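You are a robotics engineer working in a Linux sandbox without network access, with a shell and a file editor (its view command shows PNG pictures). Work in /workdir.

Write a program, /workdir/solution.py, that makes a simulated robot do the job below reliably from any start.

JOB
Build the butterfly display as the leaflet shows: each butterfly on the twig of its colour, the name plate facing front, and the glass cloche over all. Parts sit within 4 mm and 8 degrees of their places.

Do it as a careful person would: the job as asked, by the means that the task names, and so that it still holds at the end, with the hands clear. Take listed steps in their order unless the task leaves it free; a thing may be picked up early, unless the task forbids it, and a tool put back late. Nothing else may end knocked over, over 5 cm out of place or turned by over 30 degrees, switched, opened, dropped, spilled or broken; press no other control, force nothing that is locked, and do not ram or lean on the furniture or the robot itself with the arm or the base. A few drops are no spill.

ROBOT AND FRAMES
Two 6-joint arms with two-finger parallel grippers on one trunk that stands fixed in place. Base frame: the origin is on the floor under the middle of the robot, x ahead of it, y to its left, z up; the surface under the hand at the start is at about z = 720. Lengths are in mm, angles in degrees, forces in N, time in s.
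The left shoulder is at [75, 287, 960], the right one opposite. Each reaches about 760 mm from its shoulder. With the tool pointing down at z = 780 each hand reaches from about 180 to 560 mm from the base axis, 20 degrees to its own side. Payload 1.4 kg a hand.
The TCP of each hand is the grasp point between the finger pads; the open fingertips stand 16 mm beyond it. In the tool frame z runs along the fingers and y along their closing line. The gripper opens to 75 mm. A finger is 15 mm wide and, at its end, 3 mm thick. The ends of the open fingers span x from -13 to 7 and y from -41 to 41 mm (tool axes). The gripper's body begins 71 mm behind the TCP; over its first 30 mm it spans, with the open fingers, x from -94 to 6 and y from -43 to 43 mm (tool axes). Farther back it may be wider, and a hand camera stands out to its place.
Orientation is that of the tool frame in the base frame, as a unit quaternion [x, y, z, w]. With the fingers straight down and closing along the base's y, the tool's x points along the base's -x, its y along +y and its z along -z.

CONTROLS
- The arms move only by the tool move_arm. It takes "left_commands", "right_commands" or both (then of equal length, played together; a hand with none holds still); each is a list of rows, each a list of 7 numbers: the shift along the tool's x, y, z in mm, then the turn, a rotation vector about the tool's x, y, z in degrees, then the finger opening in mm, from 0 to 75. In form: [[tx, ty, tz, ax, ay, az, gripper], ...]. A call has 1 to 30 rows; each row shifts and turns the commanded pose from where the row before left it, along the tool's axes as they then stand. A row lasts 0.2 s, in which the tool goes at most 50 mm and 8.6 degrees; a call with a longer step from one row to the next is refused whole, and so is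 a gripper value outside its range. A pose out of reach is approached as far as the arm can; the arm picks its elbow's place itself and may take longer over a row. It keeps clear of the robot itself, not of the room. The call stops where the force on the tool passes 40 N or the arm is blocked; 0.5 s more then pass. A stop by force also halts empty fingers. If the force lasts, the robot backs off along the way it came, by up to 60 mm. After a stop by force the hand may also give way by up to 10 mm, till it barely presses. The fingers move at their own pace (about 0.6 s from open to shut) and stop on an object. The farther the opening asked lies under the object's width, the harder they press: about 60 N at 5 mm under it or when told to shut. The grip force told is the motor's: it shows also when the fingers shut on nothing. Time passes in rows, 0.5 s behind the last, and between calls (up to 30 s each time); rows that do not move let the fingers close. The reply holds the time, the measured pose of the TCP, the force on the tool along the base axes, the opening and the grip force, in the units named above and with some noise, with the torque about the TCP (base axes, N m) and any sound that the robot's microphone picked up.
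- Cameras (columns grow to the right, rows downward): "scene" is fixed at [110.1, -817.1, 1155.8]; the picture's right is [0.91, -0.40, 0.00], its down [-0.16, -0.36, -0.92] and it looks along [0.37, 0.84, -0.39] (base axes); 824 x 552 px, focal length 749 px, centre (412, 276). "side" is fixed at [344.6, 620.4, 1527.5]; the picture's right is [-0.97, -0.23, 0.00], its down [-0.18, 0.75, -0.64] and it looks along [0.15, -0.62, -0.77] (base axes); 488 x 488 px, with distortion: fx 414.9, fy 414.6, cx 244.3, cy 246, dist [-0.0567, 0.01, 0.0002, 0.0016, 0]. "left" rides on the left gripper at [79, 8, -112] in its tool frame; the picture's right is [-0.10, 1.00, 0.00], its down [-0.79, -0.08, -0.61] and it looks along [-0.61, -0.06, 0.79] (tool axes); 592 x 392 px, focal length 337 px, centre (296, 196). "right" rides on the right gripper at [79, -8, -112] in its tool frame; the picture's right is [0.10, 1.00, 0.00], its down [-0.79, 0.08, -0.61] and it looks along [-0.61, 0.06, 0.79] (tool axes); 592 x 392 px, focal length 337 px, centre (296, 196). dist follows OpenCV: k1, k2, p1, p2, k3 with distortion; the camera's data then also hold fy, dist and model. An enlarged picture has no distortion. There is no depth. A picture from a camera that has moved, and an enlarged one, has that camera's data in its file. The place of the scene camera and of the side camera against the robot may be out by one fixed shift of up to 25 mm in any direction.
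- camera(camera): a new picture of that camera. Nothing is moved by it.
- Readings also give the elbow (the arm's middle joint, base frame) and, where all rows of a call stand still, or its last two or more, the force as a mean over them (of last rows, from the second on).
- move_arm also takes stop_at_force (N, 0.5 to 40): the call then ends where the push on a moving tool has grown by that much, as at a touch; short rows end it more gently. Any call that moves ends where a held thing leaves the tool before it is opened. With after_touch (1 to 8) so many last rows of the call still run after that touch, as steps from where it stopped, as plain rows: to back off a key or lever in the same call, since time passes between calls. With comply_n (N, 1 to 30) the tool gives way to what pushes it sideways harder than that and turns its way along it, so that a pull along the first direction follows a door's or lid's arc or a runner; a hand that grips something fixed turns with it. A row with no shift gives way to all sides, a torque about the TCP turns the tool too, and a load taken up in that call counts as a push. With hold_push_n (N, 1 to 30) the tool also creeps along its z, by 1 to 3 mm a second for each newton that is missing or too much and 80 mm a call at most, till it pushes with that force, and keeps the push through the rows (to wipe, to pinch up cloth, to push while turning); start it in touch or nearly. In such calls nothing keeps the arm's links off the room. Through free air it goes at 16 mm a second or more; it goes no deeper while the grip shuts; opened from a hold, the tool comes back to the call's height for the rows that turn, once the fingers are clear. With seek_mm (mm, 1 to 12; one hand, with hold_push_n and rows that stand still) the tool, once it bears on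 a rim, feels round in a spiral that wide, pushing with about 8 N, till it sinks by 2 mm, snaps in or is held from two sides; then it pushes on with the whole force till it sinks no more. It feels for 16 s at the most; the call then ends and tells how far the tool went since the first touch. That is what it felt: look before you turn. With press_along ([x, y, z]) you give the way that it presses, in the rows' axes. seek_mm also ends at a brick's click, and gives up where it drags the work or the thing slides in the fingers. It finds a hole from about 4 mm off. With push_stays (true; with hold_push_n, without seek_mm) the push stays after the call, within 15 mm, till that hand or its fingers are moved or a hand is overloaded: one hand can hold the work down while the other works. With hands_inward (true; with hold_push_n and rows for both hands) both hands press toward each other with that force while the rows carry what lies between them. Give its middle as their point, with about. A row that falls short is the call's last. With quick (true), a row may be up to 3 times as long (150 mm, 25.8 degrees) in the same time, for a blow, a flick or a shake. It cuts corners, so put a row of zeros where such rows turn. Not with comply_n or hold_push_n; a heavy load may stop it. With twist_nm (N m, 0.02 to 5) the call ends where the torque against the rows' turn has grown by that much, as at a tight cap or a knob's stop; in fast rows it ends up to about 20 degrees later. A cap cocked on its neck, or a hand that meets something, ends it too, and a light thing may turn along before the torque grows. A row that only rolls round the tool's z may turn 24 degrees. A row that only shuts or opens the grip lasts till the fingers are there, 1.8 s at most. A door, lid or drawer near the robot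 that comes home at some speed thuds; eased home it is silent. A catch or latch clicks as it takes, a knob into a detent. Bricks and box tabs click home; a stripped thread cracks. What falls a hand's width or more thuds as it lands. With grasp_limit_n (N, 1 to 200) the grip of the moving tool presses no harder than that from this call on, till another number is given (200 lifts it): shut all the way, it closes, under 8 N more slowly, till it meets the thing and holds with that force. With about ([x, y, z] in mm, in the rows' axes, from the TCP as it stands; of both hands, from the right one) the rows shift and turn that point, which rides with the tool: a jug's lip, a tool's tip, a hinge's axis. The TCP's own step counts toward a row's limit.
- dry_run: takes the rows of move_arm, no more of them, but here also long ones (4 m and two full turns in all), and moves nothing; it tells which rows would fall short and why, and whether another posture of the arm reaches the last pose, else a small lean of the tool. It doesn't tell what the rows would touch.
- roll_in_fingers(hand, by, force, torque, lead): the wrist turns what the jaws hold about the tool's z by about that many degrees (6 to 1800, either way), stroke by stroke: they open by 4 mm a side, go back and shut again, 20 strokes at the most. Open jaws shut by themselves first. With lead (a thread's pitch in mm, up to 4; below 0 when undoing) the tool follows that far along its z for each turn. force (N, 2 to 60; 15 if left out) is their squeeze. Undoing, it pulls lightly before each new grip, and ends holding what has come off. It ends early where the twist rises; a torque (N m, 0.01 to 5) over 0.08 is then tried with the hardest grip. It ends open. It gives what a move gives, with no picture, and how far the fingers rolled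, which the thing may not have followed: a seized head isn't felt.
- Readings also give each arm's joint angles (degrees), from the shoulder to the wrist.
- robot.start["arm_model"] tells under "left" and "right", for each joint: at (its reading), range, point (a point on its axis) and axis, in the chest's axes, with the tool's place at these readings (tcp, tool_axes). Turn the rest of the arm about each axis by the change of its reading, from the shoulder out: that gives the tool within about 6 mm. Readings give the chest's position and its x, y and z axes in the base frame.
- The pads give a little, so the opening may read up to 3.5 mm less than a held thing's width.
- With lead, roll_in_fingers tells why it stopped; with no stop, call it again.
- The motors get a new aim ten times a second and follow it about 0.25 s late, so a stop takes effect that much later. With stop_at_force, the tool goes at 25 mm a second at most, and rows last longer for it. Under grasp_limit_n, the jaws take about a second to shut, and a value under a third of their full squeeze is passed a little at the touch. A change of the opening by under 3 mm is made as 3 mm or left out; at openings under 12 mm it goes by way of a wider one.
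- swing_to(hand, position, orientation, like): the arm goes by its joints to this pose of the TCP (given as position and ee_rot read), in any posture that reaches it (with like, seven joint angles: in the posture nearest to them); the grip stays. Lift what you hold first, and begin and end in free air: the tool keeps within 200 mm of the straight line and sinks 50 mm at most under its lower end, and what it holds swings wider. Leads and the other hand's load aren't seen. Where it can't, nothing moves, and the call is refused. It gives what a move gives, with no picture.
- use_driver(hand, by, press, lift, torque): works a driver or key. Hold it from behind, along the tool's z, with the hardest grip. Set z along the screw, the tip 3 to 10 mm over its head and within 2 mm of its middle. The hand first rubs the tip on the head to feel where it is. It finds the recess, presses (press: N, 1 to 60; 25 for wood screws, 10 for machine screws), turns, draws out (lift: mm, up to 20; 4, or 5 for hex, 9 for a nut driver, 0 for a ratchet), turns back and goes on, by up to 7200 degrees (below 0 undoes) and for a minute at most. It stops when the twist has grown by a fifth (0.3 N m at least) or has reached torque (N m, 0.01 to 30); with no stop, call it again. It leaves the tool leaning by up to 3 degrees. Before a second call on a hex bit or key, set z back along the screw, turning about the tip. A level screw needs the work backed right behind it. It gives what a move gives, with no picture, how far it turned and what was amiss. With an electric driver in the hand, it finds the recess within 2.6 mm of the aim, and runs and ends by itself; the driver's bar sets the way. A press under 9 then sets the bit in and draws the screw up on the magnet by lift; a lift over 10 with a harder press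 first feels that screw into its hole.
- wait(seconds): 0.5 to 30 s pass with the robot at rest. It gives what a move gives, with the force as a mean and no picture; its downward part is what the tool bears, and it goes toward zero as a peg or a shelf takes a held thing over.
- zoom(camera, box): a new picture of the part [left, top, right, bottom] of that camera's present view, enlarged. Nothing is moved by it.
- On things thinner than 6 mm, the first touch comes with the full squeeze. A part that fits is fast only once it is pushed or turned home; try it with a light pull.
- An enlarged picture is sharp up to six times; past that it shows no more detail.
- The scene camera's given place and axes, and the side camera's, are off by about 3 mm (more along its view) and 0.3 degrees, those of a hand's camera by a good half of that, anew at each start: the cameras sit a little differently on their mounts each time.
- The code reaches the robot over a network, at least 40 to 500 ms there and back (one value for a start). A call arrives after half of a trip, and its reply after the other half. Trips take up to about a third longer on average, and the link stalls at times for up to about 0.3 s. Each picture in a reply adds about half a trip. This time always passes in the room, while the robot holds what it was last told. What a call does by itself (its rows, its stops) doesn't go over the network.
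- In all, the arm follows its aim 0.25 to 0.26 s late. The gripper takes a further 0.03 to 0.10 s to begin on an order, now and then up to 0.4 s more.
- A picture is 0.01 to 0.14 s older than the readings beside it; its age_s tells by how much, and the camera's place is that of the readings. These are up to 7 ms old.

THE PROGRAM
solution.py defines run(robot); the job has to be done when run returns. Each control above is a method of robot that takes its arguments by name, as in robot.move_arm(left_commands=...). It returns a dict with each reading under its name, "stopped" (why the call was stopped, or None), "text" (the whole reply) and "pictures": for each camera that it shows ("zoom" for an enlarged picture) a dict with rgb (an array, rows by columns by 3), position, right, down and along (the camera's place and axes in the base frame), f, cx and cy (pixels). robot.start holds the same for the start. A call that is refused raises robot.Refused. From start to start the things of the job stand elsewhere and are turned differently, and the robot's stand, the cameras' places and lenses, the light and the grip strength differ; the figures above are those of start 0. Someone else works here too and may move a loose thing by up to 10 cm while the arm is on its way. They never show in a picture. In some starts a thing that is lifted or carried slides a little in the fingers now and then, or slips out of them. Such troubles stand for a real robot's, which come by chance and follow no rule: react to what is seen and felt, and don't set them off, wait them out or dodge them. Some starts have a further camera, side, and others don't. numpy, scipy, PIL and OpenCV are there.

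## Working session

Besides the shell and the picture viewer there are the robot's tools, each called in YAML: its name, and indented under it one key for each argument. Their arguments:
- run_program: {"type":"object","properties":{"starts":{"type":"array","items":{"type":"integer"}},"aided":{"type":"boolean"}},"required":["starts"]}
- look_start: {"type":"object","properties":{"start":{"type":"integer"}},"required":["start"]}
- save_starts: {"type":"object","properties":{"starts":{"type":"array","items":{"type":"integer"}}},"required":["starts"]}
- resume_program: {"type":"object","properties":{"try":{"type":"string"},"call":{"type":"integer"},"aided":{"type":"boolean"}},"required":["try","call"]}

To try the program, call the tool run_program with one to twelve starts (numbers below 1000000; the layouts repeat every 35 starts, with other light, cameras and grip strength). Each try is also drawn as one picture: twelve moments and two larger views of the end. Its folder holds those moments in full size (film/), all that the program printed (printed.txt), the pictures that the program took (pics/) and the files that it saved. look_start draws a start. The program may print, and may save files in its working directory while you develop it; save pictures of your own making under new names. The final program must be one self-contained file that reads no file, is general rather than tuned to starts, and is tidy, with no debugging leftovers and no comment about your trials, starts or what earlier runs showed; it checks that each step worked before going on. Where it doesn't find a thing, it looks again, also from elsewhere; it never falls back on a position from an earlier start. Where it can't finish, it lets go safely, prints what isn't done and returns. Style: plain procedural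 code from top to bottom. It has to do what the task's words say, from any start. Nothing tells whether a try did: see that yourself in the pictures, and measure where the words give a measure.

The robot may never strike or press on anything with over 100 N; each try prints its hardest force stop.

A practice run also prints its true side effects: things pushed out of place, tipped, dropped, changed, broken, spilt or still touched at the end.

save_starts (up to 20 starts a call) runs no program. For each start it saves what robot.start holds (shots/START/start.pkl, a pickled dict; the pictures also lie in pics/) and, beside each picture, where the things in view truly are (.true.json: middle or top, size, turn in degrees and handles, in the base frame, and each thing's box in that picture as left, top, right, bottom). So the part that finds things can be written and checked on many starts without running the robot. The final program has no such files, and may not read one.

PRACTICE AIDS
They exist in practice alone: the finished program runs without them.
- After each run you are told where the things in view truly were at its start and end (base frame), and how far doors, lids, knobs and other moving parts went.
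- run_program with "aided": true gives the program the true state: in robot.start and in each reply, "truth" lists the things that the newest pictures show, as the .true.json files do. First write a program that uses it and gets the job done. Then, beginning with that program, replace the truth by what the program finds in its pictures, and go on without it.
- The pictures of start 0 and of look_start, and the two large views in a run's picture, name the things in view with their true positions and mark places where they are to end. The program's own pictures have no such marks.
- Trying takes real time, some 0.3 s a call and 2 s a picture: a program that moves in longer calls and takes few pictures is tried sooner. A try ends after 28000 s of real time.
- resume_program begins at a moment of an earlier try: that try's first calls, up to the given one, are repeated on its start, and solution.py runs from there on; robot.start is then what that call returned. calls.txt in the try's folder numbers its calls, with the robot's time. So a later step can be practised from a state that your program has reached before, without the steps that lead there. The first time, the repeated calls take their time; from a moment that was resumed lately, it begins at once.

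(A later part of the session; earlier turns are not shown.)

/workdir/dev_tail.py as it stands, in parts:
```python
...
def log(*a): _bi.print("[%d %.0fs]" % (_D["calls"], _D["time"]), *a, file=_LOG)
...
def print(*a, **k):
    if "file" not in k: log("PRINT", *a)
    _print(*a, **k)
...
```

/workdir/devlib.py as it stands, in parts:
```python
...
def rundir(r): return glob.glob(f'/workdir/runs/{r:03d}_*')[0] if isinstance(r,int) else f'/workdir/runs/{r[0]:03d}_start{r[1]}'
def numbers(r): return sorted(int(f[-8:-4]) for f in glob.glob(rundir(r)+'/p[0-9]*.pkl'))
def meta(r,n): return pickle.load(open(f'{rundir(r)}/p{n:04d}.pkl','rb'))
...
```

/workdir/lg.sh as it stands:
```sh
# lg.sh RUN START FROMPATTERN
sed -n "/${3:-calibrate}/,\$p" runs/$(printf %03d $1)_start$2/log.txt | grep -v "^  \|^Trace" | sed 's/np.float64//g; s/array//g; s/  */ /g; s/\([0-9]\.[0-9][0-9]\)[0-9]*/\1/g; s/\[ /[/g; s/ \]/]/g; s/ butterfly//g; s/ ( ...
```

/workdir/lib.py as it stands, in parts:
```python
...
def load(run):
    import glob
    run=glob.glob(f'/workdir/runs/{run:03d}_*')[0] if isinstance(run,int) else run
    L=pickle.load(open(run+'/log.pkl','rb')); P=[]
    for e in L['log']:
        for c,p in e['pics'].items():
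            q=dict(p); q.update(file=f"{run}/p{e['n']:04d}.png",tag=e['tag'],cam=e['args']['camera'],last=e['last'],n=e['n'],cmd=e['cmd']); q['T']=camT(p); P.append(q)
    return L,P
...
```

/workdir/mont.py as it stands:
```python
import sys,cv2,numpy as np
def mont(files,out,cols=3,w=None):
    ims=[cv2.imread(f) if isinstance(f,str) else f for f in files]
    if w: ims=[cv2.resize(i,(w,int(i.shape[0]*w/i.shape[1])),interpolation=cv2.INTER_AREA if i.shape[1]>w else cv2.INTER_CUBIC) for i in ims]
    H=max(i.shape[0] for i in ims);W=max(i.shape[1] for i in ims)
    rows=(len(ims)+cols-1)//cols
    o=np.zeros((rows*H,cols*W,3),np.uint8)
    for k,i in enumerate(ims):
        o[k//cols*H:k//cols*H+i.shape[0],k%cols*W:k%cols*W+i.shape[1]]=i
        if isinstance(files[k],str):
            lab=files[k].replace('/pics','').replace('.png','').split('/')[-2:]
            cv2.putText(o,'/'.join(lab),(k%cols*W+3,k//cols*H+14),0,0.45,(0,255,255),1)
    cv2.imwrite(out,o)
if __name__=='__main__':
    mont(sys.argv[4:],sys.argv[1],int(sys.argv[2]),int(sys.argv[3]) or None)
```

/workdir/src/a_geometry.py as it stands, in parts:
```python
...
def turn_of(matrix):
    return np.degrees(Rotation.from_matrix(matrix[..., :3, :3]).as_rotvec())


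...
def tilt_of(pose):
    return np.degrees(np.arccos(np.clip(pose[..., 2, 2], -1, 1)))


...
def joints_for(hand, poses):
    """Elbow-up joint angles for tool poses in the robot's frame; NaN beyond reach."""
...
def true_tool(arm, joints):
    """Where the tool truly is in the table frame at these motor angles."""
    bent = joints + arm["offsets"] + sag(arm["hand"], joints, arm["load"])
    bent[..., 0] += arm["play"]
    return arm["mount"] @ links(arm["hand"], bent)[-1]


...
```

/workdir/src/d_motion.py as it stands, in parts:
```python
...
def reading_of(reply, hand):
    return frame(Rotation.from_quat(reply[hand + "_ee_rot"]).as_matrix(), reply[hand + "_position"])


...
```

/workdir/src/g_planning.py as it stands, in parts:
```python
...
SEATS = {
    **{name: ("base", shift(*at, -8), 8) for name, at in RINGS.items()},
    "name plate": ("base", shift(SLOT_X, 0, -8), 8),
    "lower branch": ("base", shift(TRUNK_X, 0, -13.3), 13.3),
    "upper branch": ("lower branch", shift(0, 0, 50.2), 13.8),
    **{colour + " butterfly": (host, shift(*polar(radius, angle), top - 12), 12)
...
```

View /workdir/v/b.png

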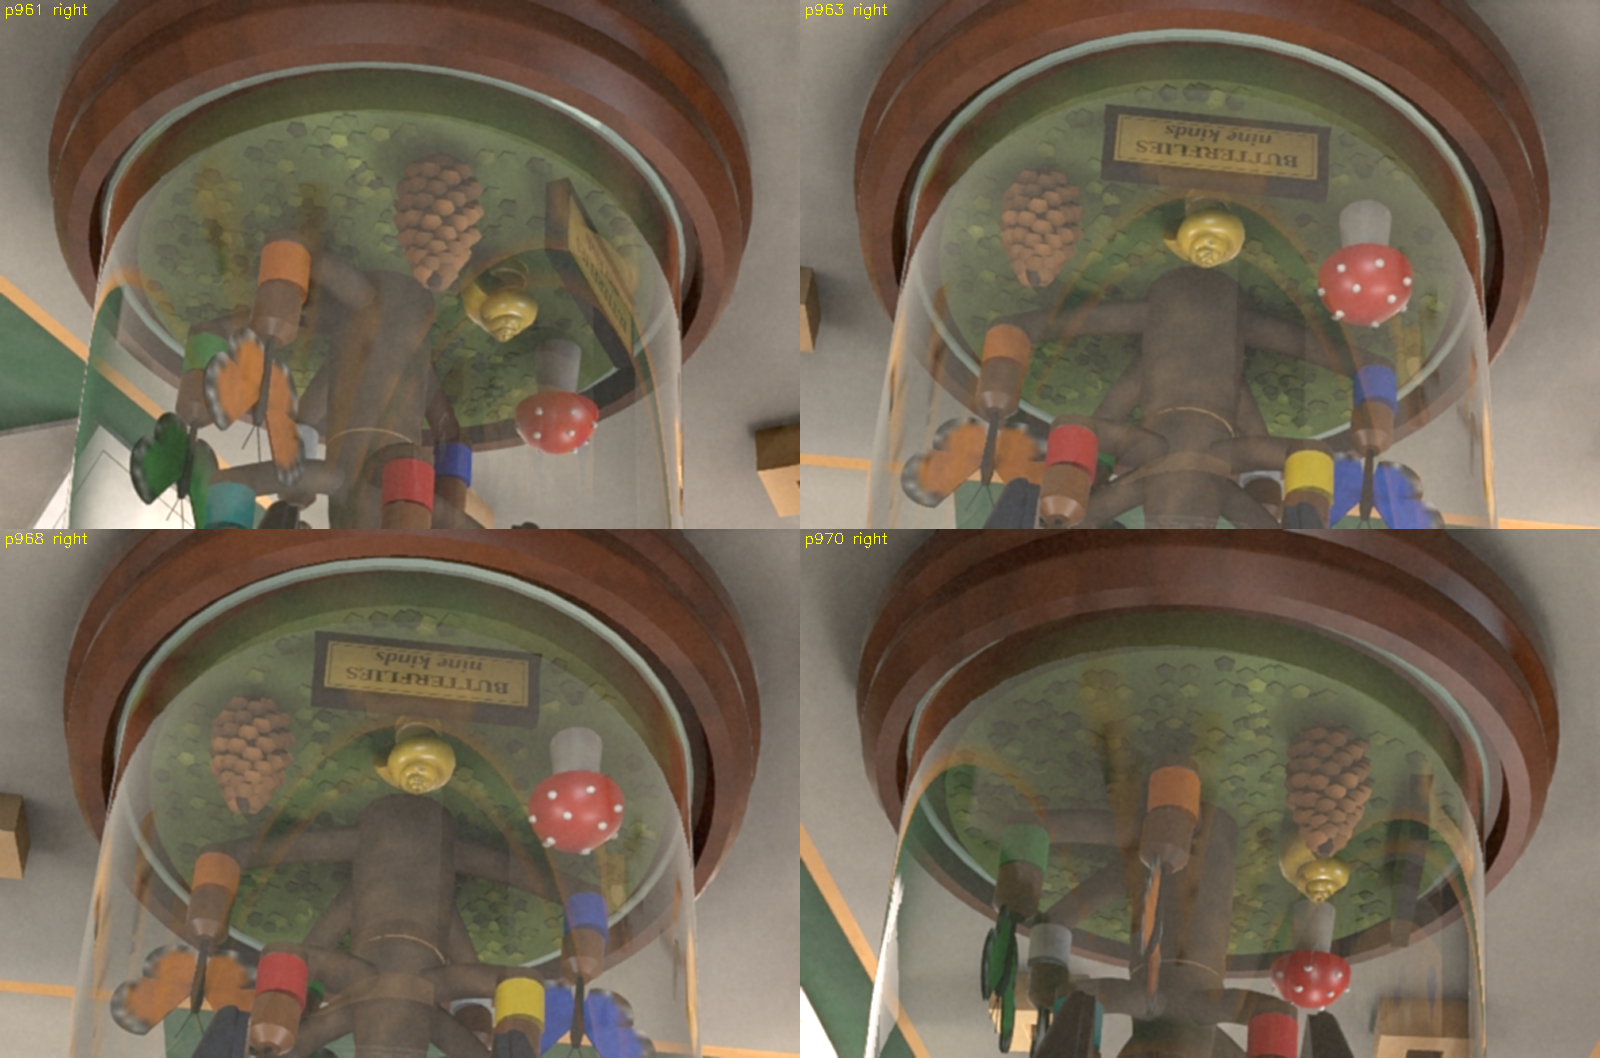

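View /workdir/v/a.png

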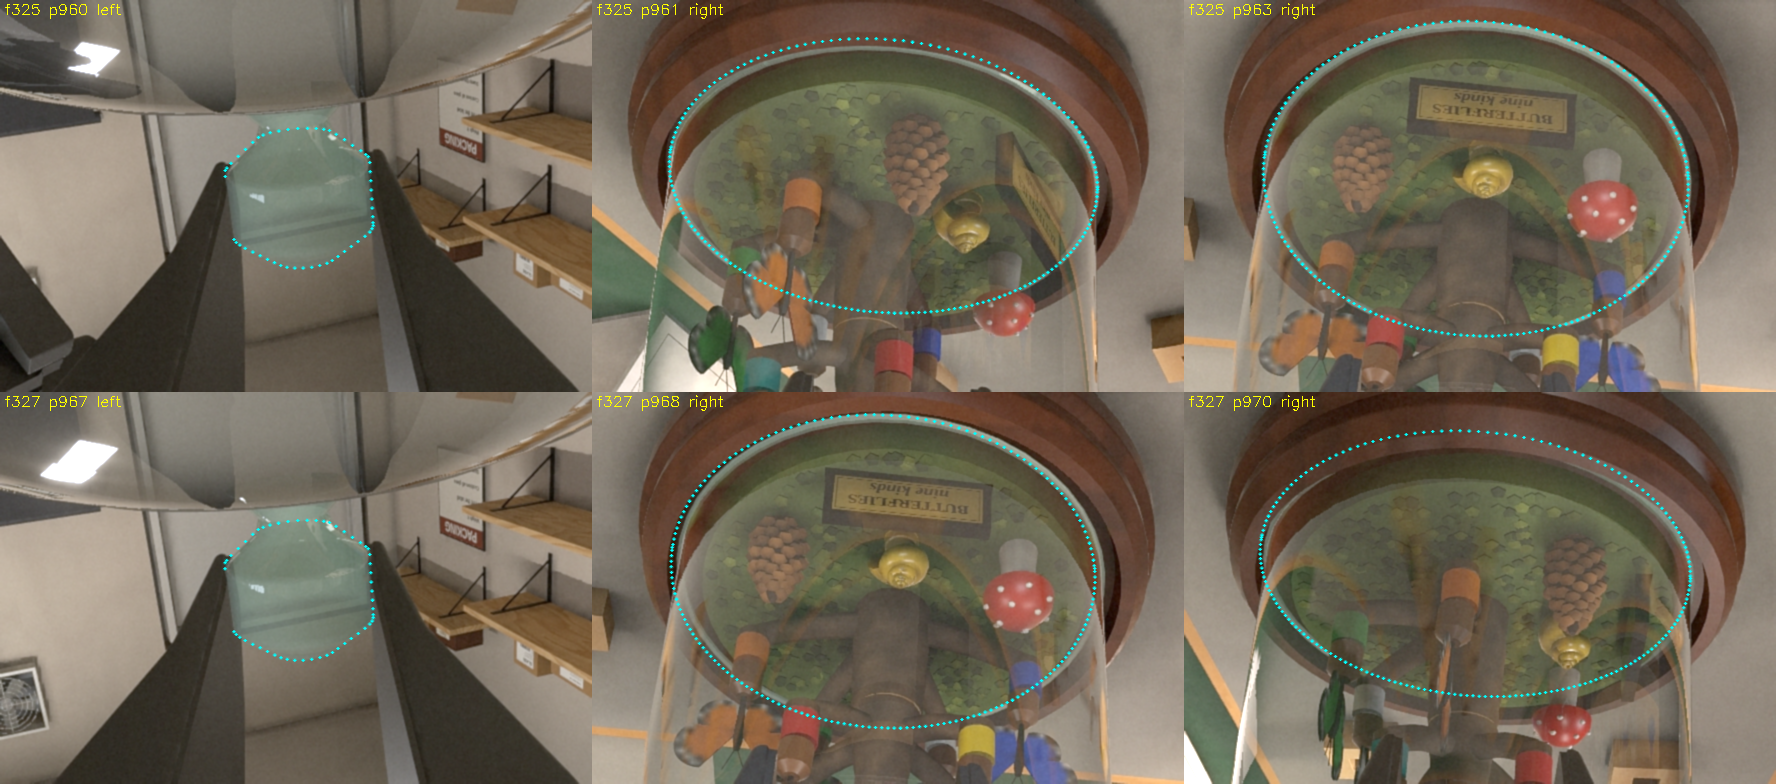

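```bash
cd /workdir && W=170 ./lg.sh 20 0 "===== fir" | grep -v "locate$" | head -100
```

```text
[75 124s] ===== fir cone
[81 164s] match #1 [77, 79, 81] fir cone [-151.4 334.2 -35.7 0. -0.1 106.9] d[-0.4 -0.4 0.2 -0.5 0. 1.8] r0.95 s0.95
[81 164s] is_seated fir cone False [-117.4 377.2 -27.7 0. -0. 106.9]
[81 164s] plan fir cone merit 0 left [1 -1 20] y-60 p30
[84 173s] match #2 [84] fir cone [-150.8 334.8 -36. -0.3 -0.2 106.9] d[0.6 0.6 -0.3 -0. -0.3 0.] r0.91 s0.90
[87 176s] match #3 [87] fir cone [-150.7 335.6 -36.4 -0.3 -0.4 106.7] d[0.1 0.8 -0.4 0.2 -0.1 -0.2] r0.91 s0.91
[93 184s] take width 19.4
[99 194s] registered #4 [98, 99] base s0.96 yaw 0.0 [-0.2 0.5 -0.2] [0.2 -1. 0.2]
[99 194s] match #5 [98, 99] fir cone [-36.3 -43.2 11.5 0.1 -0. 3.4] d[-0.4 0.7 0.1 0.5 0.1 3.2] r0.72 s0.69
[99 194s] observe off [-2.3 -0.2 19.5 0.1 -0. 3.4] drift [-0.2 0.5 -0.2]
[103 197s] registered #6 [102, 103] base s0.96 yaw 0.0 [-0.5 -0.2 -0.2] [0.4 -1. 0.2]
[103 197s] match #7 [102, 103] fir cone [-34.8 -43.9 4. 0.3 -0.7 -0.8] d[-0.2 0.5 -0.2 -0.2 -0.4 -0.8] r0.72 s0.71
[103 197s] observe off [-0.8 -0.9 12. 0.3 -0.7 -0.8] drift [-0.5 -0.3 -0.3]
[109 202s] registered #8 [108, 109] base s0.93 yaw 0.0 [-0.5 -0.1 -0.2] [0.3 -0.8 0.2]
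[109 202s] match #9 [108, 109] fir cone [-33.5 -42.6 -3.9 -1.9 -0.9 -0.2] d[0.2 -0.6 0.8 -1.9 -0.5 0.1] r0.73 s0.71
[109 202s] observe off [0.5 0.4 4.1 -1.9 -0.9 -0.2] drift [-0.5 -0.1 -0.3]
[112 204s] registered #10 [111, 112] base s0.96 yaw 0.0 [-0.2 -0.1 -0.] [0.2 -0.9 0.2]
[112 204s] match #11 [111, 112] fir cone [-33.9 -43.3 -8.2 -3.6 -0.4 0.] d[-0.4 -0.9 0.5 -3.6 -0.2 0.3] r0.77 s0.75
[112 204s] observe off [0.1 -0.3 -0.2 -3.6 -0.4 0.] drift [-0.2 -0.1 -0.1]
[112 204s] sink [0.1 0.4 -0.9]
[115 209s] put
[117 209s] registered #12 [116, 117] base s0.96 yaw 0.0 [0.3 0.8 -0.5] [0.6 -1.3 0.2]
[117 209s] match #13 [116, 117] fir cone [-32.8 -44.1 -9.3 -2.4 -1.6 -0.3] d[1.2 -1.1 -1.3 -2.4 -1.6 -0.3] r0.77 s0.71
[117 209s] is_seated fir cone True [1.2 -1.1 -1.3 -2.4 -1.6 -0.3]
[117 209s] ===== snail
[123 219s] match #14 [119, 121, 123] snail [-65.1 317. -34.9 -0.2 5.8 28.7] d[0.5 1.1 0.5 4.3 -0.6 -0.6] r0.74 s0.82
[123 219s] is_seated snail False [-29.6 317.4 -27. 0. -0. 28.7]
[123 219s] plan snail merit -1 left [1 0 18] y0 p40
[126 226s] match #15 [126] snail [-63.7 317. -35.7 0.2 2.7 28.7] d[-0.1 -0.4 -0.7 -0.5 2.7 0.] r0.60 s0.74
[129 228s] match #16 [129] snail [-63.7 317.8 -36.2 -0.9 4.4 28.2] d[0.1 0.8 -0.5 -1.5 1.3 -0.5] r0.62 s0.77
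[139 240s] take width 21.2
[145 251s] registered #17 [144, 145] base s0.97 yaw 0.0 [-0.6 -1.4 -0.4] [-0.2 -0.9 0.5]
[145 251s] match #18 [144, 145] snail [-34.1 -1.6 13.1 1.1 2. 10.] d[-0.2 -0.1 0.7 0.8 2.2 -0.1] r0.45 s0.72
[145 251s] match #19 [144, 145] snail [-34. -1.5 12.9 2. 2.1 11.8] d[-0.1 -0. 0.5 1.7 2.4 1.6] r0.46 s0.73
[145 251s] match #20 [144, 145] snail [-34. -1.4 12.9 2.1 2.5 9.8] d[-0.1 0.1 0.4 1.8 2.8 -0.3] r0.46 s0.72
[145 251s] match #21 [144, 145] snail [-34.2 -1.3 12.9 2.6 3.3 6.6] d[-0.3 0.1 0.5 2.2 3.7 -3.5] r0.44 s0.69
[145 251s] match #22 [144, 145] snail [-34.2 -1.3 12.9 2.6 3.3 6.6] d[-0.3 0.1 0.5 2.2 3.7 -3.5] r0.45 s0.69
[145 251s] observe off [-0.4 -1.6 21.1 1.3 1.8 0.] drift [-0.7 -1.3 -0.5]
[151 256s] registered #23 [150, 151] base s0.96 yaw 0.0 [-0. -0.3 -0.5] [-0.8 -0.4 0.7]
[151 256s] match #24 [150, 151] snail [-32.6 -0.6 7. -0.8 0.3 10.5] d[-0.3 -0.5 -0.2 -0.7 0.3 0.2] r0.41 s0.71
[151 256s] match #25 [150, 151] snail [-32.6 -0.5 6.9 -0.3 0.6 8.9] d[-0.3 -0.5 -0.3 -0.3 0.6 -1.4] r0.40 s0.67
[151 256s] match #26 [150, 151] snail [-32.7 -0.4 6.9 -0.1 1.6 7.2] d[-0.4 -0.4 -0.3 -0.1 1.7 -3.] r0.40 s0.70
[151 256s] match #27 [150, 151] snail [-32.8 -0.5 7. -0.1 0.7 20.1] d[-0.4 -0.5 -0.2 -0.1 0.7 9.8] r0.42 s0.72
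[151 256s] match #28 [150, 151] snail [-32.8 -0.5 7. -0.1 0.7 20.1] d[-0.4 -0.5 -0.2 -0.1 0.7 9.8] r0.43 s0.72
[151 256s] observe off [1.3 -0.8 15. -0.7 0.4 0.5] drift [-0.1 -0.3 -0.5]
[160 265s] registered #29 [159, 160] base s0.95 yaw 0.0 [-1.1 -2.1 0.4] [-0.9 -0.4 0.7]
[160 265s] match #30 [159, 160] snail [-32.1 -1.5 -0. 0.6 0.1 5.2] d[0.2 0.4 0.5 0.8 1.1 -5.] r0.44 s0.82
[160 265s] match #31 [159, 160] snail [-32.1 -1.4 -0. 0.5 -0.2 12.2] d[0.2 0.4 0.4 0.7 0.8 2.] r0.45 s0.79
[160 265s] match #32 [159, 160] snail [-16.8 -0.4 1.3 9.5 -36.1 -7.7] d[15.5 1.4 1.8 13. -34.3 -17.4] r0.45 s0.67
[160 265s] match #33 [159, 160] snail [-32.1 -1.4 -0.1 1. 0. 9.5] d[0.2 0.4 0.4 1.1 1. -0.7] r0.44 s0.80
[160 265s] match #34 [159, 160] snail [-32.1 -1.4 -0.1 1. 0. 9.5] d[0.2 0.4 0.4 1.1 1. -0.7] r0.44 s0.80
[160 265s] observe off [1.6 -1.8 8. 0.6 0. -4.8] drift [-1.1 -2. 0.3]
[161 268s] sink TROUBLE it does not go in
[161 268s] put TROUBLE it does not go in
[161 268s] PRINT snail: it does not go in; trying again
[163 270s] plan snail merit -0 left [0 0 18] y-1 p42
[169 276s] registered #35 [168, 169] base s0.97 yaw 0.0 [-0.7 -0.8 -0.2] [0.1 -1.3 0.3]
[169 276s] match #36 [168, 169] snail [-32.7 -0.6 16. 2.2 2.3 -29.7] d[0.7 0. 0.3 2.7 1.8 0.] r0.47 s0.74
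[169 276s] match #37 [168, 169] snail [-32.8 -0.6 16. 2.5 3.2 -30.4] d[0.6 0.1 0.3 3.3 2.7 -0.7] r0.47 s0.74
[169 276s] match #38 [168, 169] snail [-32.9 -0.5 16. 2.5 4. -33.5] d[0.6 0.1 0.3 3.5 3.4 -3.7] r0.46 s0.73
[169 276s] match #39 [168, 169] snail [-32.6 -0.6 16. 2.7 3.7 -74.9] d[0.9 0.1 0.3 3.6 2.9 -45.2] r0.53 s0.74
[169 276s] match #40 [168, 169] snail [-31.4 0.7 16. 10.1 -7. -14.6] d[2. 1.3 0.3 8. -9.1 15.1] r0.47 s0.62
[169 276s] observe off [1.4 0.1 24. 1.5 2.7 0.3] drift [-0.8 -0.7 -0.3]
[175 282s] registered #41 [174, 175] base s0.97 yaw 0.0 [-0.5 -0.3 -0.2] [0.3 -1.6 0.3]
[175 282s] match #42 [174, 175] snail [-32.7 -0.3 5. -1. -1.5 -30.3] d[0.2 -0.2 -0.2 -1.3 -1. -0.1] r0.45 s0.66
[175 282s] match #43 [174, 175] snail [-32.1 -0.3 6. -0.5 -10.4 -41.9] d[0.8 -0.2 0.8 -3. -9.6 -11.8] r0.44 s0.68
[175 282s] match #44 [174, 175] snail [-32.8 -0.9 5.6 -5.4 -5.6 -33.3] d[0.1 -0.8 0.4 -6.5 -3.8 -3.1] r0.43 s0.67
[175 282s] match #45 [174, 175] snail [-32.1 -0. 6. 0.9 -10.6 -39.1] d[0.8 0.1 0.9 -1.8 -10.1 -8.9] r0.45 s0.63
[175 282s] match #46 [174, 175] snail [-32.9 -1.1 5.3 -5.8 -3. -26.1] d[0. -1. 0.1 -6.3 -1.2 4.1] r0.44 s0.64
[175 282s] observe off [1.3 0.4 13. -0.6 -1.7 -0.3] drift [-0.5 -0.3 -0.2]
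[179 285s] registered #47 [178, 179] base s0.97 yaw 0.0 [-0.2 -0.2 -0.3] [0.2 -1.8 0.4]
[179 285s] match #48 [178, 179] snail [-33.8 -0.6 4.5 0.2 0.8 -28.3] d[-0.4 0.1 0.2 0.6 0.7 1.4] r0.44 s0.73
[179 285s] match #49 [178, 179] snail [-33.7 -0.6 4.4 0. 0.9 -28.7] d[-0.3 0. 0.1 0.4 0.8 1.] r0.44 s0.71
[179 285s] match #50 [178, 179] snail [-33.7 -0.6 4.4 0.1 0.6 -30.8] d[-0.3 0.1 0.1 0.5 0.4 -1.1] r0.43 s0.70
[179 285s] match #51 [178, 179] snail [-33.7 -0.6 4.4 -0. 0.7 -37.3] d[-0.3 0.1 0.1 0.3 0.6 -7.6] r0.41 s0.66
[179 285s] match #52 [178, 179] snail [-33.7 -0.6 4.4 -0. 0.7 -37.3] d[-0.3 0.1 0.1 0.3 0.6 -7.6] r0.41 s0.66
[179 285s] observe off [0.5 -0.4 12.5 -0. 0.8 1.7] drift [-0.2 -0.2 -0.4]
[187 293s] registered #53 [186, 187] base s0.92 yaw 0.0 [-0.6 -0.2 -0.5] [0.4 -1.4 0.3]
[187 293s] match #54 [186, 187] snail [-33.8 -0.5 -4.1 -1.8 -3.5 -29.9] d[-0.1 -0.6 1.1 -2.6 -2.9 0.1] r0.49 s0.81
[187 293s] observe off [0.4 -0.3 3.9 -0.8 -3.8 0.1] drift [-0.6 -0.2 -0.6]
[190 295s] registered #55 [189, 190] base s0.97 yaw 0.0 [-0.4 0.2 -0.1] [0.4 -1.4 0.3]
[190 295s] match #56 [189, 190] snail [-34.4 -0.3 -8.1 -0.9 -0. -30.4] d[-0.6 -0.5 -0.9 -0.8 0.1 -0.3] r0.52 s0.84
[190 295s] observe off [-0.2 -0.5 -0.1 -0.8 -0.2 -0.4] drift [-0.4 0.2 -0.1]
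[190 295s] sink [0.4 -0.3 0.4]
[193 299s] put
[195 299s] registered #57 [194, 195] base s0.96 yaw 0.0 [-0.3 0.1 -0.8] [0.2 -1.8 0.4]
[195 299s] match #58 [194, 195] snail [-34.2 -0.1 -8.9 0.6 1.2 -28.9] d[-0.2 -0.1 -0.9 0.9 1. 1.1] r0.64 s0.79
[195 299s] is_seated snail True [-0.2 -0.1 -0.9 0.6 1.2 -28.9]
[195 299s] ===== toadstool
[201 310s] match #59 [197, 199, 201] toadstool [-136.6 444.9 -36.8 0.2 -0.6 119.2] d[-0.7 1. 1.5 2.2 -0.8 5.8] r0.87 s0.89
[201 310s] is_seated toadstool False [-102.6 401.7 -28.8 0. -0. 119.2]
[201 310s] plan toadstool merit 1 left [1 0 30] y170 p-10
[205 320s] match #60 [205] toadstool [-136.2 443.4 -37.6 -0.7 -0. 119.6] d[0.4 -1.3 -0.8 -0.3 -0.5 0.4] r0.79 s0.74
[207 321s] match #61 [207] toadstool [-136. 443.5 -38. 0.1 -0.2 119.7] d[0.2 0. -0.3 0.4 0.5 0.1] r0.81 s0.79
[212 328s] take width 23.4
[217 336s] registered #62 [216, 217] base s0.92 yaw 0.0 [0.6 0.3 0.7] [-0.5 -0.8 0.7]
[217 336s] match #63 [216, 217] toadstool [-31.7 41.2 15.4 -1.9 -0.5 42.1] d[0.9 -1.5 2.4 -1.4 -0.9 1.7] r0.67 s0.74
[217 336s] observe off [0.6 -2.9 23.4 -1.9 0.2 2.1] drift [0.6 0.3 0.7]
[222 340s] registered #64 [221, 222] base s0.92 yaw 0.0 [0.9 0.6 0.1] [-0.5 -1. 0.7]
[222 340s] match #65 [221, 222] toadstool [-34.2 42.1 3.6 -0.2 0.4 40.6] d[0.1 -0.4 0.5 -0.3 0.1 0.5] r0.65 s0.76
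```

```bash
cd /workdir && cat mv.py; cat > sk.py <<'EOF'
# sk.py RUN START from to : per-move foot offsets against the seat
exec(open('/workdir/devlib.py').read())
def table(r):
    L=pickle.load(open(rundir(r)+'/log.pkl','rb')); ns=numbers(r); out=[]; cache={}
    for call,h,k,rep,cmd in L['moves']:
        prev=[n for n in ns if n<call]; nxt=[n for n in ns if n>call]
        if not prev or not nxt: continue
        n=nxt[0]
        if n not in cache: cache={n:meta(r,n)}
        m=cache[n]; arm=m['arms'][h]
        if not arm['holds']: continue
        name=arm['holds']; host,place,entry=SEATS[name]
        if host not in m['poses']: continue
        goal=m['poses'][host]@place; j=joints_for(h,reading_of(rep,h)); jc=joints_for(h,cmd)
        foot=true_tool(arm,j)@arm['held']; fc=true_tool(arm,jc)@arm['held']
        out.append(dict(call=call,h=h,name=name,off=foot[:3,3]-goal[:3,3],cmd=fc[:3,3]-goal[:3,3],j=j,jc=jc,rows=len(k[h+'_commands']),F=np.array(rep[h+'_contact_force']),entry=entry,w=rep[h+'_width'],rot=turn_of(foot)[:2],tilt=tilt_of(foot)))
    return out
if __name__=='__main__':
    r=tuple(map(int,sys.argv[1:3])); rng=list(map(int,sys.argv[3:]))
    for t in table(r):
        if any(a<=t['call']<=b for a,b in zip(rng[::2],rng[1::2])): print(t['call'],t['h'][0],t['name'][:5],t['rows'],'cmd',t['cmd'].round(1),'at',t['off'].round(1),'lag',(t['jc']-t['j']).round(2),'F',t['F'].round(0).astype(int),'t%.1f'%t['tilt'])
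EOF
python3 sk.py 20 0 146 190 270 312 | sed 's/  */ /g; s/\[ /[/g'
```

```text
# mv.py RUN START FROM TO : tool poses (table frame) after each move, and command
import sys
from devlib import *
r=(int(sys.argv[1]),int(sys.argv[2])); a,b=int(sys.argv[3]),int(sys.argv[4])
L=pickle.load(open(rundir(r)+'/log.pkl','rb')); n=max(x for x in numbers(r) if x<=max(a,numbers(r)[0])); M=meta(r,n)
for c,h,k,rep,cmd in L['moves']:
    if a<=c<=b:
        arm=M['arms'][h]; q=joints_for(h,reading_of(rep,h)); qc=joints_for(h,cmd); T=true_tool(arm,q); Tc=true_tool(arm,qc)
        P=(T@arm['held'])[:3,3] if arm['holds'] else T[:3,3]; Pc=(Tc@arm['held'])[:3,3] if arm['holds'] else Tc[:3,3]
        print(c,h[0],len(k[h+'_commands']),'at',P.round(1),'cmd',Pc.round(1),'dq',(qc-q).round(1),'F',np.array(rep[h+'_contact_force']).round(0),'w',rep[h+'_width'])
146 l snail 1 cmd [-2.4 1. 7.7] at [-1.2 -0.6 8.3] lag [0.06 -0.46 1.02 -0.69 -0.17 0.13] F [6 -7 -2] t0.1
147 l snail 1 cmd [-2. 1. 11.1] at [-1. 2.5 9.3] lag [-0.14 -0.4 0.4 -0.39 -0.17 0.25] F [-5 5 0] t0.3
148 l snail 1 cmd [-0.6 -0.4 13.6] at [-0.6 0.4 13.5] lag [0.01 -0.06 0.08 -0.2 -0.22 0.09] F [1 -2 -1] t0.1
149 l snail 1 cmd [-0.3 -0.9 12.8] at [1.1 -1.1 15.3] lag [-0.03 -0.03 0.63 -0.65 -0.26 0.24] F [4 -5 -2] t0.1
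152 l snail 1 cmd [-0.5 0.7 8.7] at [0.7 -0.4 12.8] lag [-0.07 0.3 0.41 -0.48 0.12 0.16] F [0 -1 1] t0.6
153 l snail 1 cmd [-1. 1.1 6.6] at [-0.7 0.8 10.3] lag [-0.07 0.41 0.17 -0.49 0.15 0.1 ] F [1 -1 1] t0.5
154 l snail 1 cmd [-0.5 0.5 6.4] at [-0.8 0.9 9.8] lag [-0.07 0.58 -0.22 -0.26 0.15 0.1 ] F [-1 2 1] t0.5
155 l snail 1 cmd [0.1 -0.2 6.5] at [0.5 0.1 9.2] lag [-0.15 0.47 -0.22 -0. 0.26 0. ] F [1 -1 1] t0.6
156 l snail 2 cmd [-0. 0.4 -0.7] at [2.1 -0.9 7.1] lag [-0.09 0.9 0.01 -0.15 0.02 -0.05] F [0 -1 3] t0.8
157 l snail 1 cmd [-1.5 1.5 -4.8] at [2.7 -0.3 6.9] lag [-0.03 0.99 0.62 -0.68 -0.56 -0.06] F [1 -3 4] t0.9
158 l snail 1 cmd [-3.2 1.8 -7.8] at [2.7 -0.1 6.7] lag [0.03 1.25 0.51 -0.4 -1.14 -0.05] F [-1 3 4] t1.0
161 l snail 4 cmd [-1. -1.4 6.5] at [-1. -0.4 6.6] lag [0.01 -0.01 0.03 -0.17 -0.21 -0.08] F [-1 0 0] t0.2
162 l snail 3 cmd [-1. -1.3 22.4] at [-1.3 0.1 19.1] lag [0. -0.58 0.39 -0.39 -0.22 -0.06] F [1 0 -2] t0.6
163 l snail 1 cmd [-0.6 -1.6 33.3] at [-1. -1.6 31. ] lag [0.08 -0.21 -0.22 0.4 -0.13 -0.17] F [3 -5 0] t0.3
164 l snail 8 cmd [-0.4 -0.4 28. ] at [-1.4 -0.2 24.9] lag [0.13 -0.43 0.21 -0.25 -0.26 0.2 ] F [-2 3 -2] t0.4
165 l snail 1 cmd [1.2 -0. 23. ] at [-0.2 -0.6 25. ] lag [0.26 0.31 0.02 -0.41 -0.42 0.32] F [1 -1 0] t0.1
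166 l snail 1 cmd [1.4 0.6 19. ] at [2. -0.4 24.2] lag [0.15 0.57 0.16 -0.4 -0.42 0.26] F [2 -2 0] t0.4
170 l snail 1 cmd [1. 2.2 8.1] at [0.3 3.5 10.8] lag [0.04 0.67 -0.68 0.26 -0.24 -0.04] F [1 0 1] t0.1
171 l snail 1 cmd [1.7 0.6 9.4] at [1.1 2. 12. ] lag [0.02 0.66 -0.7 0.3 -0.23 -0.06] F [-2 2 0] t0.1
172 l snail 1 cmd [1.5 -0.3 9.8] at [1.5 -0. 13.1] lag [-0. 0.63 -0.6 0.45 -0.02 -0.16] F [-2 2 1] t0.2
173 l snail 1 cmd [0.5 -0. 9.3] at [0.9 -0.5 13.1] lag [0.04 0.57 -0.33 0.25 -0.05 -0.14] F [0 -1 0] t0.2
176 l snail 1 cmd [-0.4 0.5 8.7] at [-0.4 2. 11.4] lag [-0.12 0.66 -0.75 0.46 -0.03 0.13] F [-3 2 0] t0.2
177 l snail 1 cmd [-0.1 -1.1 9.6] at [0.2 -0.7 12.4] lag [-0.06 0.58 -0.67 0.65 -0.02 0.14] F [-1 2 0] t0.2
180 l snail 2 cmd [-1.5 -1.9 7.7] at [-2. -2.4 10.6] lag [0.18 0.47 -0.2 -0.05 -0.35 0.14] F [4 -2 0] t0.6
181 l snail 1 cmd [-1. -1.1 7.2] at [-1.3 -0.9 10.2] lag [0.15 0.53 -0.27 -0.08 -0.46 0.19] F [-1 0 1] t0.6
182 l snail 1 cmd [-0.3 -0.7 7. ] at [-0.8 -0.4 10. ] lag [0.16 0.55 -0.34 -0.02 -0.47 0.2 ] F [-2 0 0] t0.6
183 l snail 1 cmd [0.3 -0.3 7. ] at [-0.8 -0.4 10.1] lag [0.25 0.6 -0.4 -0. -0.53 0.26] F [0 0 1] t0.6
184 l snail 1 cmd [0.9 0. 6.9] at [-0.5 -0. 10. ] lag [0.23 0.59 -0.29 -0.24 -0.43 0.21] F [-1 1 0] t0.8
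185 l snail 2 cmd [1.3 0.1 -1. ] at [0.7 0.1 2.9] lag [0.15 0.65 -0.12 -0.45 -0.37 0.19] F [-1 1 1] t0.0
188 l snail 1 cmd [0.7 0.3 -4. ] at [0.4 -0.3 0.4] lag [0.1 0.62 0.11 -0.71 -0.16 0.12] F [-1 0 1] t0.1
270 r name 2 cmd [0.3 0.4 14.3] at [-0.4 -0.8 9.7] lag [0.07 -0.82 0.41 -0.22 -0.01 0.04] F [0 0 0] t0.9
271 r name 1 cmd [0.4 1.3 14.5] at [0.6 0.6 11.1] lag [0.12 -0.65 0.4 -0.1 -0.11 0.07] F [8 6 -2] t0.2
272 r name 1 cmd [-0.3 1.1 13.7] at [-0.2 1.2 10.6] lag [0.09 -0.72 0.61 -0.25 -0.22 0.03] F [3 2 0] t0.3
273 r name 1 cmd [-0.3 0.5 13.3] at [-0.6 -0.2 10.8] lag [0.15 -0.34 0.06 0.04 -0.24 0.01] F [8 6 -1] t0.3
274 r name 1 cmd [0.3 0.3 12.7] at [-0.8 -0.1 10.4] lag [0. -0.31 0.02 -0.04 -0.11 -0.05] F [1 0 -1] t0.2
275 r name 2 cmd [1. 0.6 4.3] at [1.4 2.3 7.8] lag [-0.05 0.25 0.42 -0.42 -0.18 -0.11] F [-4 -4 1] t0.7
276 r name 2 cmd [-0.4 -1. -0.4] at [2. 1.6 7.8] lag [0.07 0.38 1.32 -1.22 -0.32 -0.15] F [3 2 4] t0.9
277 r name 1 cmd [-1.4 -2.5 -3.8] at [1.5 1.9 7.7] lag [-0.02 0.97 1.05 -1.03 -0.44 -0.13] F [0 0 4] t0.9
280 r name 4 cmd [-0.3 1.1 12.7] at [0.3 1.9 11.3] lag [0.08 -0.48 0.6 -0.24 -0.25 0.02] F [-5 -4 0] t0.4
281 r name 3 cmd [-0.3 1.1 28.6] at [-1.6 1.3 23.8] lag [-0.03 -0.66 0.07 0.15 -0.21 -0.08] F [1 0 -1] t0.3
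282 r name 1 cmd [1.1 2.3 34.9] at [-0.3 2.3 31.6] lag [-0.02 -0.5 0.14 -0.07 -0.2 -0.16] F [2 0 -1] t0.4
284 r name 3 cmd [-0.7 0.9 28. ] at [-0.7 3. 27.9] lag [-0.13 -0.27 0.52 -0.18 -0.16 -0.17] F [-6 -6 1] t0.2
285 r name 1 cmd [-0.9 -0.9 20.1] at [0.5 1.1 21.9] lag [0. -0.13 0.72 -0.29 -0.19 -0.21] F [0 0 0] t0.3
289 r name 1 cmd [-1.3 -2.3 10.6] at [-0.7 0.1 10.8] lag [-0.1 -0.27 0.59 -0.12 -0.18 -0.31] F [1 1 0] t0.2
290 r name 1 cmd [-0.7 -2.6 12. ] at [-1.1 -0.1 11.1] lag [-0.21 -0.26 0.32 0.04 -0.16 -0.26] F [-3 -1 0] t0.2
291 r name 1 cmd [0.2 -2.6 13.1] at [-0.4 0.5 11.9] lag [-0.28 -0.33 0.38 0.06 -0.16 -0.33] F [-1 -1 0] t0.2
294 r name 1 cmd [0.6 -3.2 11.5] at [-0. -0.5 11.5] lag [-0.23 -0.17 0.34 -0.05 -0.16 -0.28] F [-2 -1 1] t0.1
295 r name 2 cmd [0.8 -3.1 2.1] at [0.7 -0.7 5.7] lag [-0.2 0.24 0.44 -0.42 -0.06 -0.41] F [0 0 1] t0.2
296 r name 1 cmd [0.4 -2.9 -0.9] at [0.4 -0.4 1.4] lag [-0.21 0.11 0.37 -0.22 -0.06 -0.42] F [-1 0 1] t0.2
299 r name 1 cmd [0.4 -3.1 -2.2] at [0.6 -0.7 0.1] lag [-0.24 0.11 0.37 -0.2 0.05 -0.36] F [0 1 2] t0.2
302 r name 3 cmd [1. -3.8 11.5] at [0.6 -2.7 6. ] lag [-0.11 -1.13 0.8 -0.13 -0.08 -0.15] F [0 0 -2] t0.5
303 r name 3 cmd [0.8 -3.9 27.5] at [-0.1 -3.5 22. ] lag [-0.07 -0.84 0.25 0.14 -0.08 -0.12] F [0 0 -2] t0.5
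304 r name 1 cmd [1.4 -3.2 35.5] at [-0.1 -2.7 30.3] lag [-0.12 -0.66 -0.01 0.24 -0.08 -0.17] F [1 1 -2] t0.5
306 r name 3 cmd [0.3 -0.6 28. ] at [1.7 1.1 29.4] lag [-0.04 -0.11 0.56 -0.15 -0. -0.19] F [-1 0 1] t0.3
307 r name 1 cmd [-1.7 -1.4 18.6] at [-1.7 -1.2 18.6] lag [0.02 0.04 -0.07 0.09 -0.09 -0.05] F [-3 -2 1] t0.1
308 r name 1 cmd [-0.5 -0.3 19.7] at [-0.3 -0.4 19.4] lag [0.07 0.2 -0.42 0.41 -0.1 0. ] F [-3 -3 0] t0.2
312 r name 1 cmd [-0.5 -0.4 12.5] at [1. 0.2 13.2] lag [0.06 0.16 -0.07 0.35 -0.02 -0.09] F [0 -1 0] t0.3
```

```bash
cd /workdir && W=150 ./lg.sh 20 0 "434 598s. ===== white" | grep -v "locate$\|put$" | sed 's/^\[\([0-9]*\) [0-9]*s\]/\1/' | head -88
```

```text
434 ===== white
438 match #137 [436, 438] white [-95.8 -305. -31.6 -0. 0.3 -0.1] d[-0.4 0.7 0.2 0.1 0.4 0.2] r0.88 s0.88
438 is_seated white False [-138.9 -331. -53.1 -0. 0.3 0.2]
438 plan white merit -9 right [0 -1 20] y-90 p-20
440 match #138 [440] white [-96.3 -304.1 -32.2 0.1 0.2 0.] d[-0.5 0.9 -0.7 0.1 -0.1 0.1] r0.44 s0.92
445 match #139 [445] white [-96.3 -304.5 -32.5 -0.1 0.1 0.] d[0. -0.4 -0.3 -0.2 -0.1 -0.] r0.49 s0.91
451 take width 10.6
456 registered #140 [455, 456] lower branch s0.84 yaw -0.3 [0.2 0.8 0.3] [-0.1 -0.4 0.9]
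456 match #141 [455, 456] white [44.3 23.7 47.9 -2.5 -4. -0.2] d[1.1 -3.8 1.8 -2.7 -3.8 -0.1] r0.70 s0.86
456 observe off [-0.5 -1.6 26.4 -2.5 -4. 0.1] drift [-0.4 1.3 0.5]
459 registered #142 [458, 459] lower branch s0.85 yaw -0.2 [0.3 0.2 0.4] [-0.1 -0.7 0.9]
459 match #143 [458, 459] white [46.6 25.4 38.4 -0.2 -0.5 -0.1] d[0.8 0.4 0.6 0. -0.5 0.] r0.66 s0.82
459 observe off [1.8 0.1 16.9 -0.2 -0.6 0.1] drift [-0.1 0.6 0.6]
465 registered #144 [464, 465] lower branch s0.82 yaw -0.2 [-0. 0.8 0.5] [-0. -0.7 0.9]
465 match #145 [464, 465] white [42.3 23.9 34. -0.2 0.9 -0.1] d[-1.3 -0.8 -1.5 0.3 1.1 0.1] r0.71 s0.83
465 observe off [-2.5 -1.4 12.5 -0.2 0.9 0.1] drift [-0.3 1.2 0.6]
469 registered #146 [468, 469] lower branch s0.83 yaw -0.2 [0.4 0.7 0.2] [-0.1 -0.6 0.9]
469 match #147 [468, 469] white [45.6 24.8 39.1 0.2 0.1 -0.5] d[0.8 -0.9 1.5 -0.1 0.1 0.] r0.69 s0.84
469 observe off [0.8 -0.5 17.6 0.2 0.1 -0.3] drift [-0. 1. 0.3]
473 registered #148 [472, 473] lower branch s0.84 yaw -0.1 [0.6 -0.1 0.1] [0. -0.8 0.8]
473 match #149 [472, 473] white [45. 25.1 38. 0.1 -0. -0.5] d[-0.7 1.2 -0.5 0.1 -0.1 0.] r0.71 s0.84
473 observe off [0.2 -0.3 16.5 0.1 -0. -0.4] drift [0.3 0.3 0.2]
485 registered #150 [484, 485] lower branch s0.85 yaw 1.8 [0.7 -0.4 1.1] [-0.5 -0.5 0.9]
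485 match #151 [484, 485] white [44.5 25.2 29.3 0.2 0.6 -0.2] d[-0.7 -0.6 -0.7 -0.2 1. 0.1] r0.71 s0.83
485 observe off [0.6 -1.5 7.8 0.2 0.6 -2.] drift [0.5 -0.1 1.1]
489 registered #152 [488, 489] lower branch s0.85 yaw 1.8 [0. 0.4 1.3] [-0.7 -0.4 0.7]
489 match #153 [488, 489] white [43.4 24.5 21.4 0.3 0.8 -0.3] d[-0.8 -0.9 -0.7 0.1 1.4 0.] r0.72 s0.83
489 observe off [-0.5 -2.2 -0.1 0.4 0.8 -2.2] drift [-0.2 0.4 1.6]
489 sink [0.8 -1.3 -0.7]
494 registered #154 [493, 494] lower branch s0.84 yaw 1.9 [-0.9 -0.6 0.9] [-0.3 -0.2 -0.2]
494 match #155 [493, 494] white [43.5 26. 21.4 1.1 2.7 -0.3] d[-0.4 -0.7 -0.1 1. 2.7 -2.1] r0.84 s0.92
494 is_seated white True [-0.4 -0.7 -0.1 1.1 2.7 -2.2]
494 ===== green
498 match #156 [496, 498] green [55.6 -140.7 -31.8 -0.2 -0.3 -0.] d[1.1 -0.3 0.6 -0.5 -0.6 -0.6] r0.82 s0.78
498 is_seated green False [6.3 -116.9 -53.3 -0.2 -0.3 -1.9]
498 plan green merit -7 right [0 -1 20] y-90 p-20
500 match #157 [500] green [54.6 -140.2 -32.2 -0.4 -0.1 -0.2] d[-1. 0.5 -0.4 -0.3 0.2 -0.2] r0.52 s0.91
503 match #158 [503] green [54.2 -139.9 -32.4 0.3 0. 0.] d[-0.4 0.3 -0.2 0.7 0.1 0.3] r0.50 s0.90
513 take width 10.6
519 registered #159 [518, 519] lower branch s0.88 yaw 2.0 [0.5 -0.2 -0.5] [0.6 -0.7 0.2]
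519 match #160 [518, 519] green [46.6 -24.1 46.4 -1.8 -0.2 2.2] d[-0.6 1.1 1.4 -1.9 0.1 -0.] r0.73 s0.78
519 observe off [1.1 -0.2 24.9 -1.8 -0.2 0.2] drift [0.1 0.3 0.]
525 registered #161 [524, 525] lower branch s0.88 yaw 1.9 [-0.2 0.7 -0.1] [0.8 -0.3 0.2]
525 match #162 [524, 525] green [45.5 -25.6 36.7 -0.3 0.3 1.9] d[0.6 -1. -0.5 -0.1 -0.1 -0.1] r0.75 s0.80
525 observe off [-0. -1.5 15.2 -0.3 0.3 0.1] drift [-0.5 1. 0.3]
532 registered #163 [531, 532] lower branch s0.82 yaw 0.9 [0. -0.9 -0.6] [0.2 -0.1 0.2]
532 match #164 [531, 532] green [45.3 -25.1 28.4 -0.6 0.1 1.8] d[0.2 -0.1 0.2 -0.6 0. -0.] r0.74 s0.78
532 observe off [0.2 -0.3 6.9 -0.6 0.1 1.] drift [-0.1 -0.4 -0.2]
535 registered #165 [534, 535] lower branch s0.81 yaw 0.1 [-0.8 -0.6 -0.5] [-0. -0.5 -0.5]
535 match #166 [534, 535] green [44.1 -25.8 20.7 -2. -1.5 0.2] d[0.1 -1.3 -0.6 -2.1 -1.4 -0.1] r0.72 s0.76
535 observe off [-0.6 -0.4 -0.8 -2. -1.5 0.1] drift [-1.9 0.3 1.4]
535 sink [0.7 1.7 -1.3]
540 registered #167 [539, 540] lower branch s0.87 yaw 0.3 [0. -0.4 0.3] [-0.2 -0.1 -0.6]
540 match #168 [539, 540] green [44.5 -25.7 21.6 -1.3 -2.2 -0.5] d[-0.3 -0.3 0.1 -1.3 -2.2 -0.5] r0.80 s0.84
540 is_seated green True [-0.4 -0.5 0.1 -1.3 -2.2 -0.8]
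540 ===== orange
544 match #169 [542, 544] orange [54.9 -290.7 -32. -0.2 0.3 -0.4] d[0.4 -0.3 0.5 -0.2 0.5 -1.7] r0.77 s0.74
544 is_seated orange False [49.2 -239. -53.5 -0.2 0.3 -0.7]
544 plan orange merit -7 right [0 -1 20] y90 p15
546 match #170 [546] orange [54. -289.2 -32.5 0.9 0.4 0.] d[-0.9 1.5 -0.5 1. 0.1 0.4] r0.58 s0.88
548 match #171 [548] orange [54. -288.2 -32.6 0.9 0.4 -0.] d[-0. 1. -0.1 0. 0. -0.] r0.57 s0.83
556 take width 10.6
561 registered #172 [560, 561] lower branch s0.85 yaw 0.4 [-0. -0.9 0.2] [0.8 -1.4 0.1]
561 match #173 [560, 561] orange [2.9 -53.2 48.2 -1.2 1.1 0.6] d[-0.2 -0.4 2. -1.5 0.9 0.] r0.31 s0.78
561 match #174 [560, 561] orange [2.9 -53.3 48.3 -1.3 1.1 0.6] d[-0.2 -0.4 2.1 -1.7 1. -0.] r0.31 s0.78
561 match #175 [560, 561] orange [2.9 -53.3 48.3 -1.5 1.2 0.8] d[-0.2 -0.5 2.1 -1.9 1. 0.2] r0.31 s0.80
561 match #176 [560, 561] orange [2.9 -53.3 48.3 -1.7 1.2 0.9] d[-0.2 -0.5 2.1 -2. 1. 0.3] r0.31 s0.77
561 match #177 [560, 561] orange [18. -54.3 54.9 -1.6 -50.5 1.7] d[14.9 -1.5 8.7 -1.6 -50.7 1.] r0.35 s0.38
561 observe off [-1.5 -1.2 26.7 -1.2 1.1 0.2] drift [-0.2 -0.6 0.4]
566 registered #178 [565, 566] lower branch s0.85 yaw 0.1 [-0.8 -0.6 1.] [0.2 -0.9 0.3]
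566 match #179 [565, 566] orange [3.7 -51.7 38.2 -0.3 0.2 0.3] d[0.3 -0.3 -0.1 -0. 0.4 0.] r0.29 s0.70
566 match #180 [565, 566] orange [3.7 -51.6 38.2 -0.2 0.1 0.4] d[0.3 -0.2 -0.2 0.1 0.3 0.1] r0.29 s0.70
566 match #181 [565, 566] orange [15.6 -61.4 41.2 -18.7 -38.2 -0.9] d[12.1 -10. 2.8 -18.3 -38. -1.1] r0.31 s0.40
566 match #182 [565, 566] orange [16.2 -58.8 41.3 -9.1 -41. -0.1] d[12.7 -7.3 2.9 -8.7 -40.9 -0.3] r0.30 s0.41
566 match #183 [565, 566] orange [16.9 -60.5 41.9 -18. -41.2 2.4] d[13.4 -9. 3.5 -17.6 -41. 2.3] r0.37 s0.41
566 observe TROUBLE it does not sit in the fingers as expected
566 put TROUBLE it does not sit in the fingers as expected
566 PRINT orange: it does not sit in the fingers as expected; trying again
567 plan orange merit -5 right [0 0 17] y90 p16
574 registered #184 [573, 574] lower branch s0.85 yaw 0.3 [-0. -1.3 0.9] [0.6 -1. 0.2]
574 match #185 [573, 574] orange [4.8 -51.1 46.3 -0.5 -0.3 0.3] d[0.1 0.3 -0.5 -0.4 0. 0.] r0.29 s0.71
574 match #186 [573, 574] orange [4.8 -50.7 46.1 0.7 -0.3 0.3] d[0.1 0.7 -0.7 0.8 0.1 -0.] r0.29 s0.71
574 match #187 [573, 574] orange [13.4 -50. 49.1 7.4 -30.9 -0.1] d[8.7 1.4 2.3 7.6 -30.5 -0.4] r0.31 s0.30
574 match #188 [573, 574] orange [20.5 -55.7 51.5 -8.7 -46.8 0.9] d[15.8 -4.3 4.7 -8.5 -46.4 0.7] r0.34 s0.40
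574 match #189 [573, 574] orange [18.4 -54.4 52.1 -9. -48.3 0.6] d[13.7 -3. 5.3 -8.7 -47.9 0.3] r0.35 s0.40
574 observe TROUBLE it does not sit in the fingers as expected
574 put TROUBLE it does not sit in the fingers as expected
574 PRINT orange: it does not sit in the fingers as expected; trying again
```

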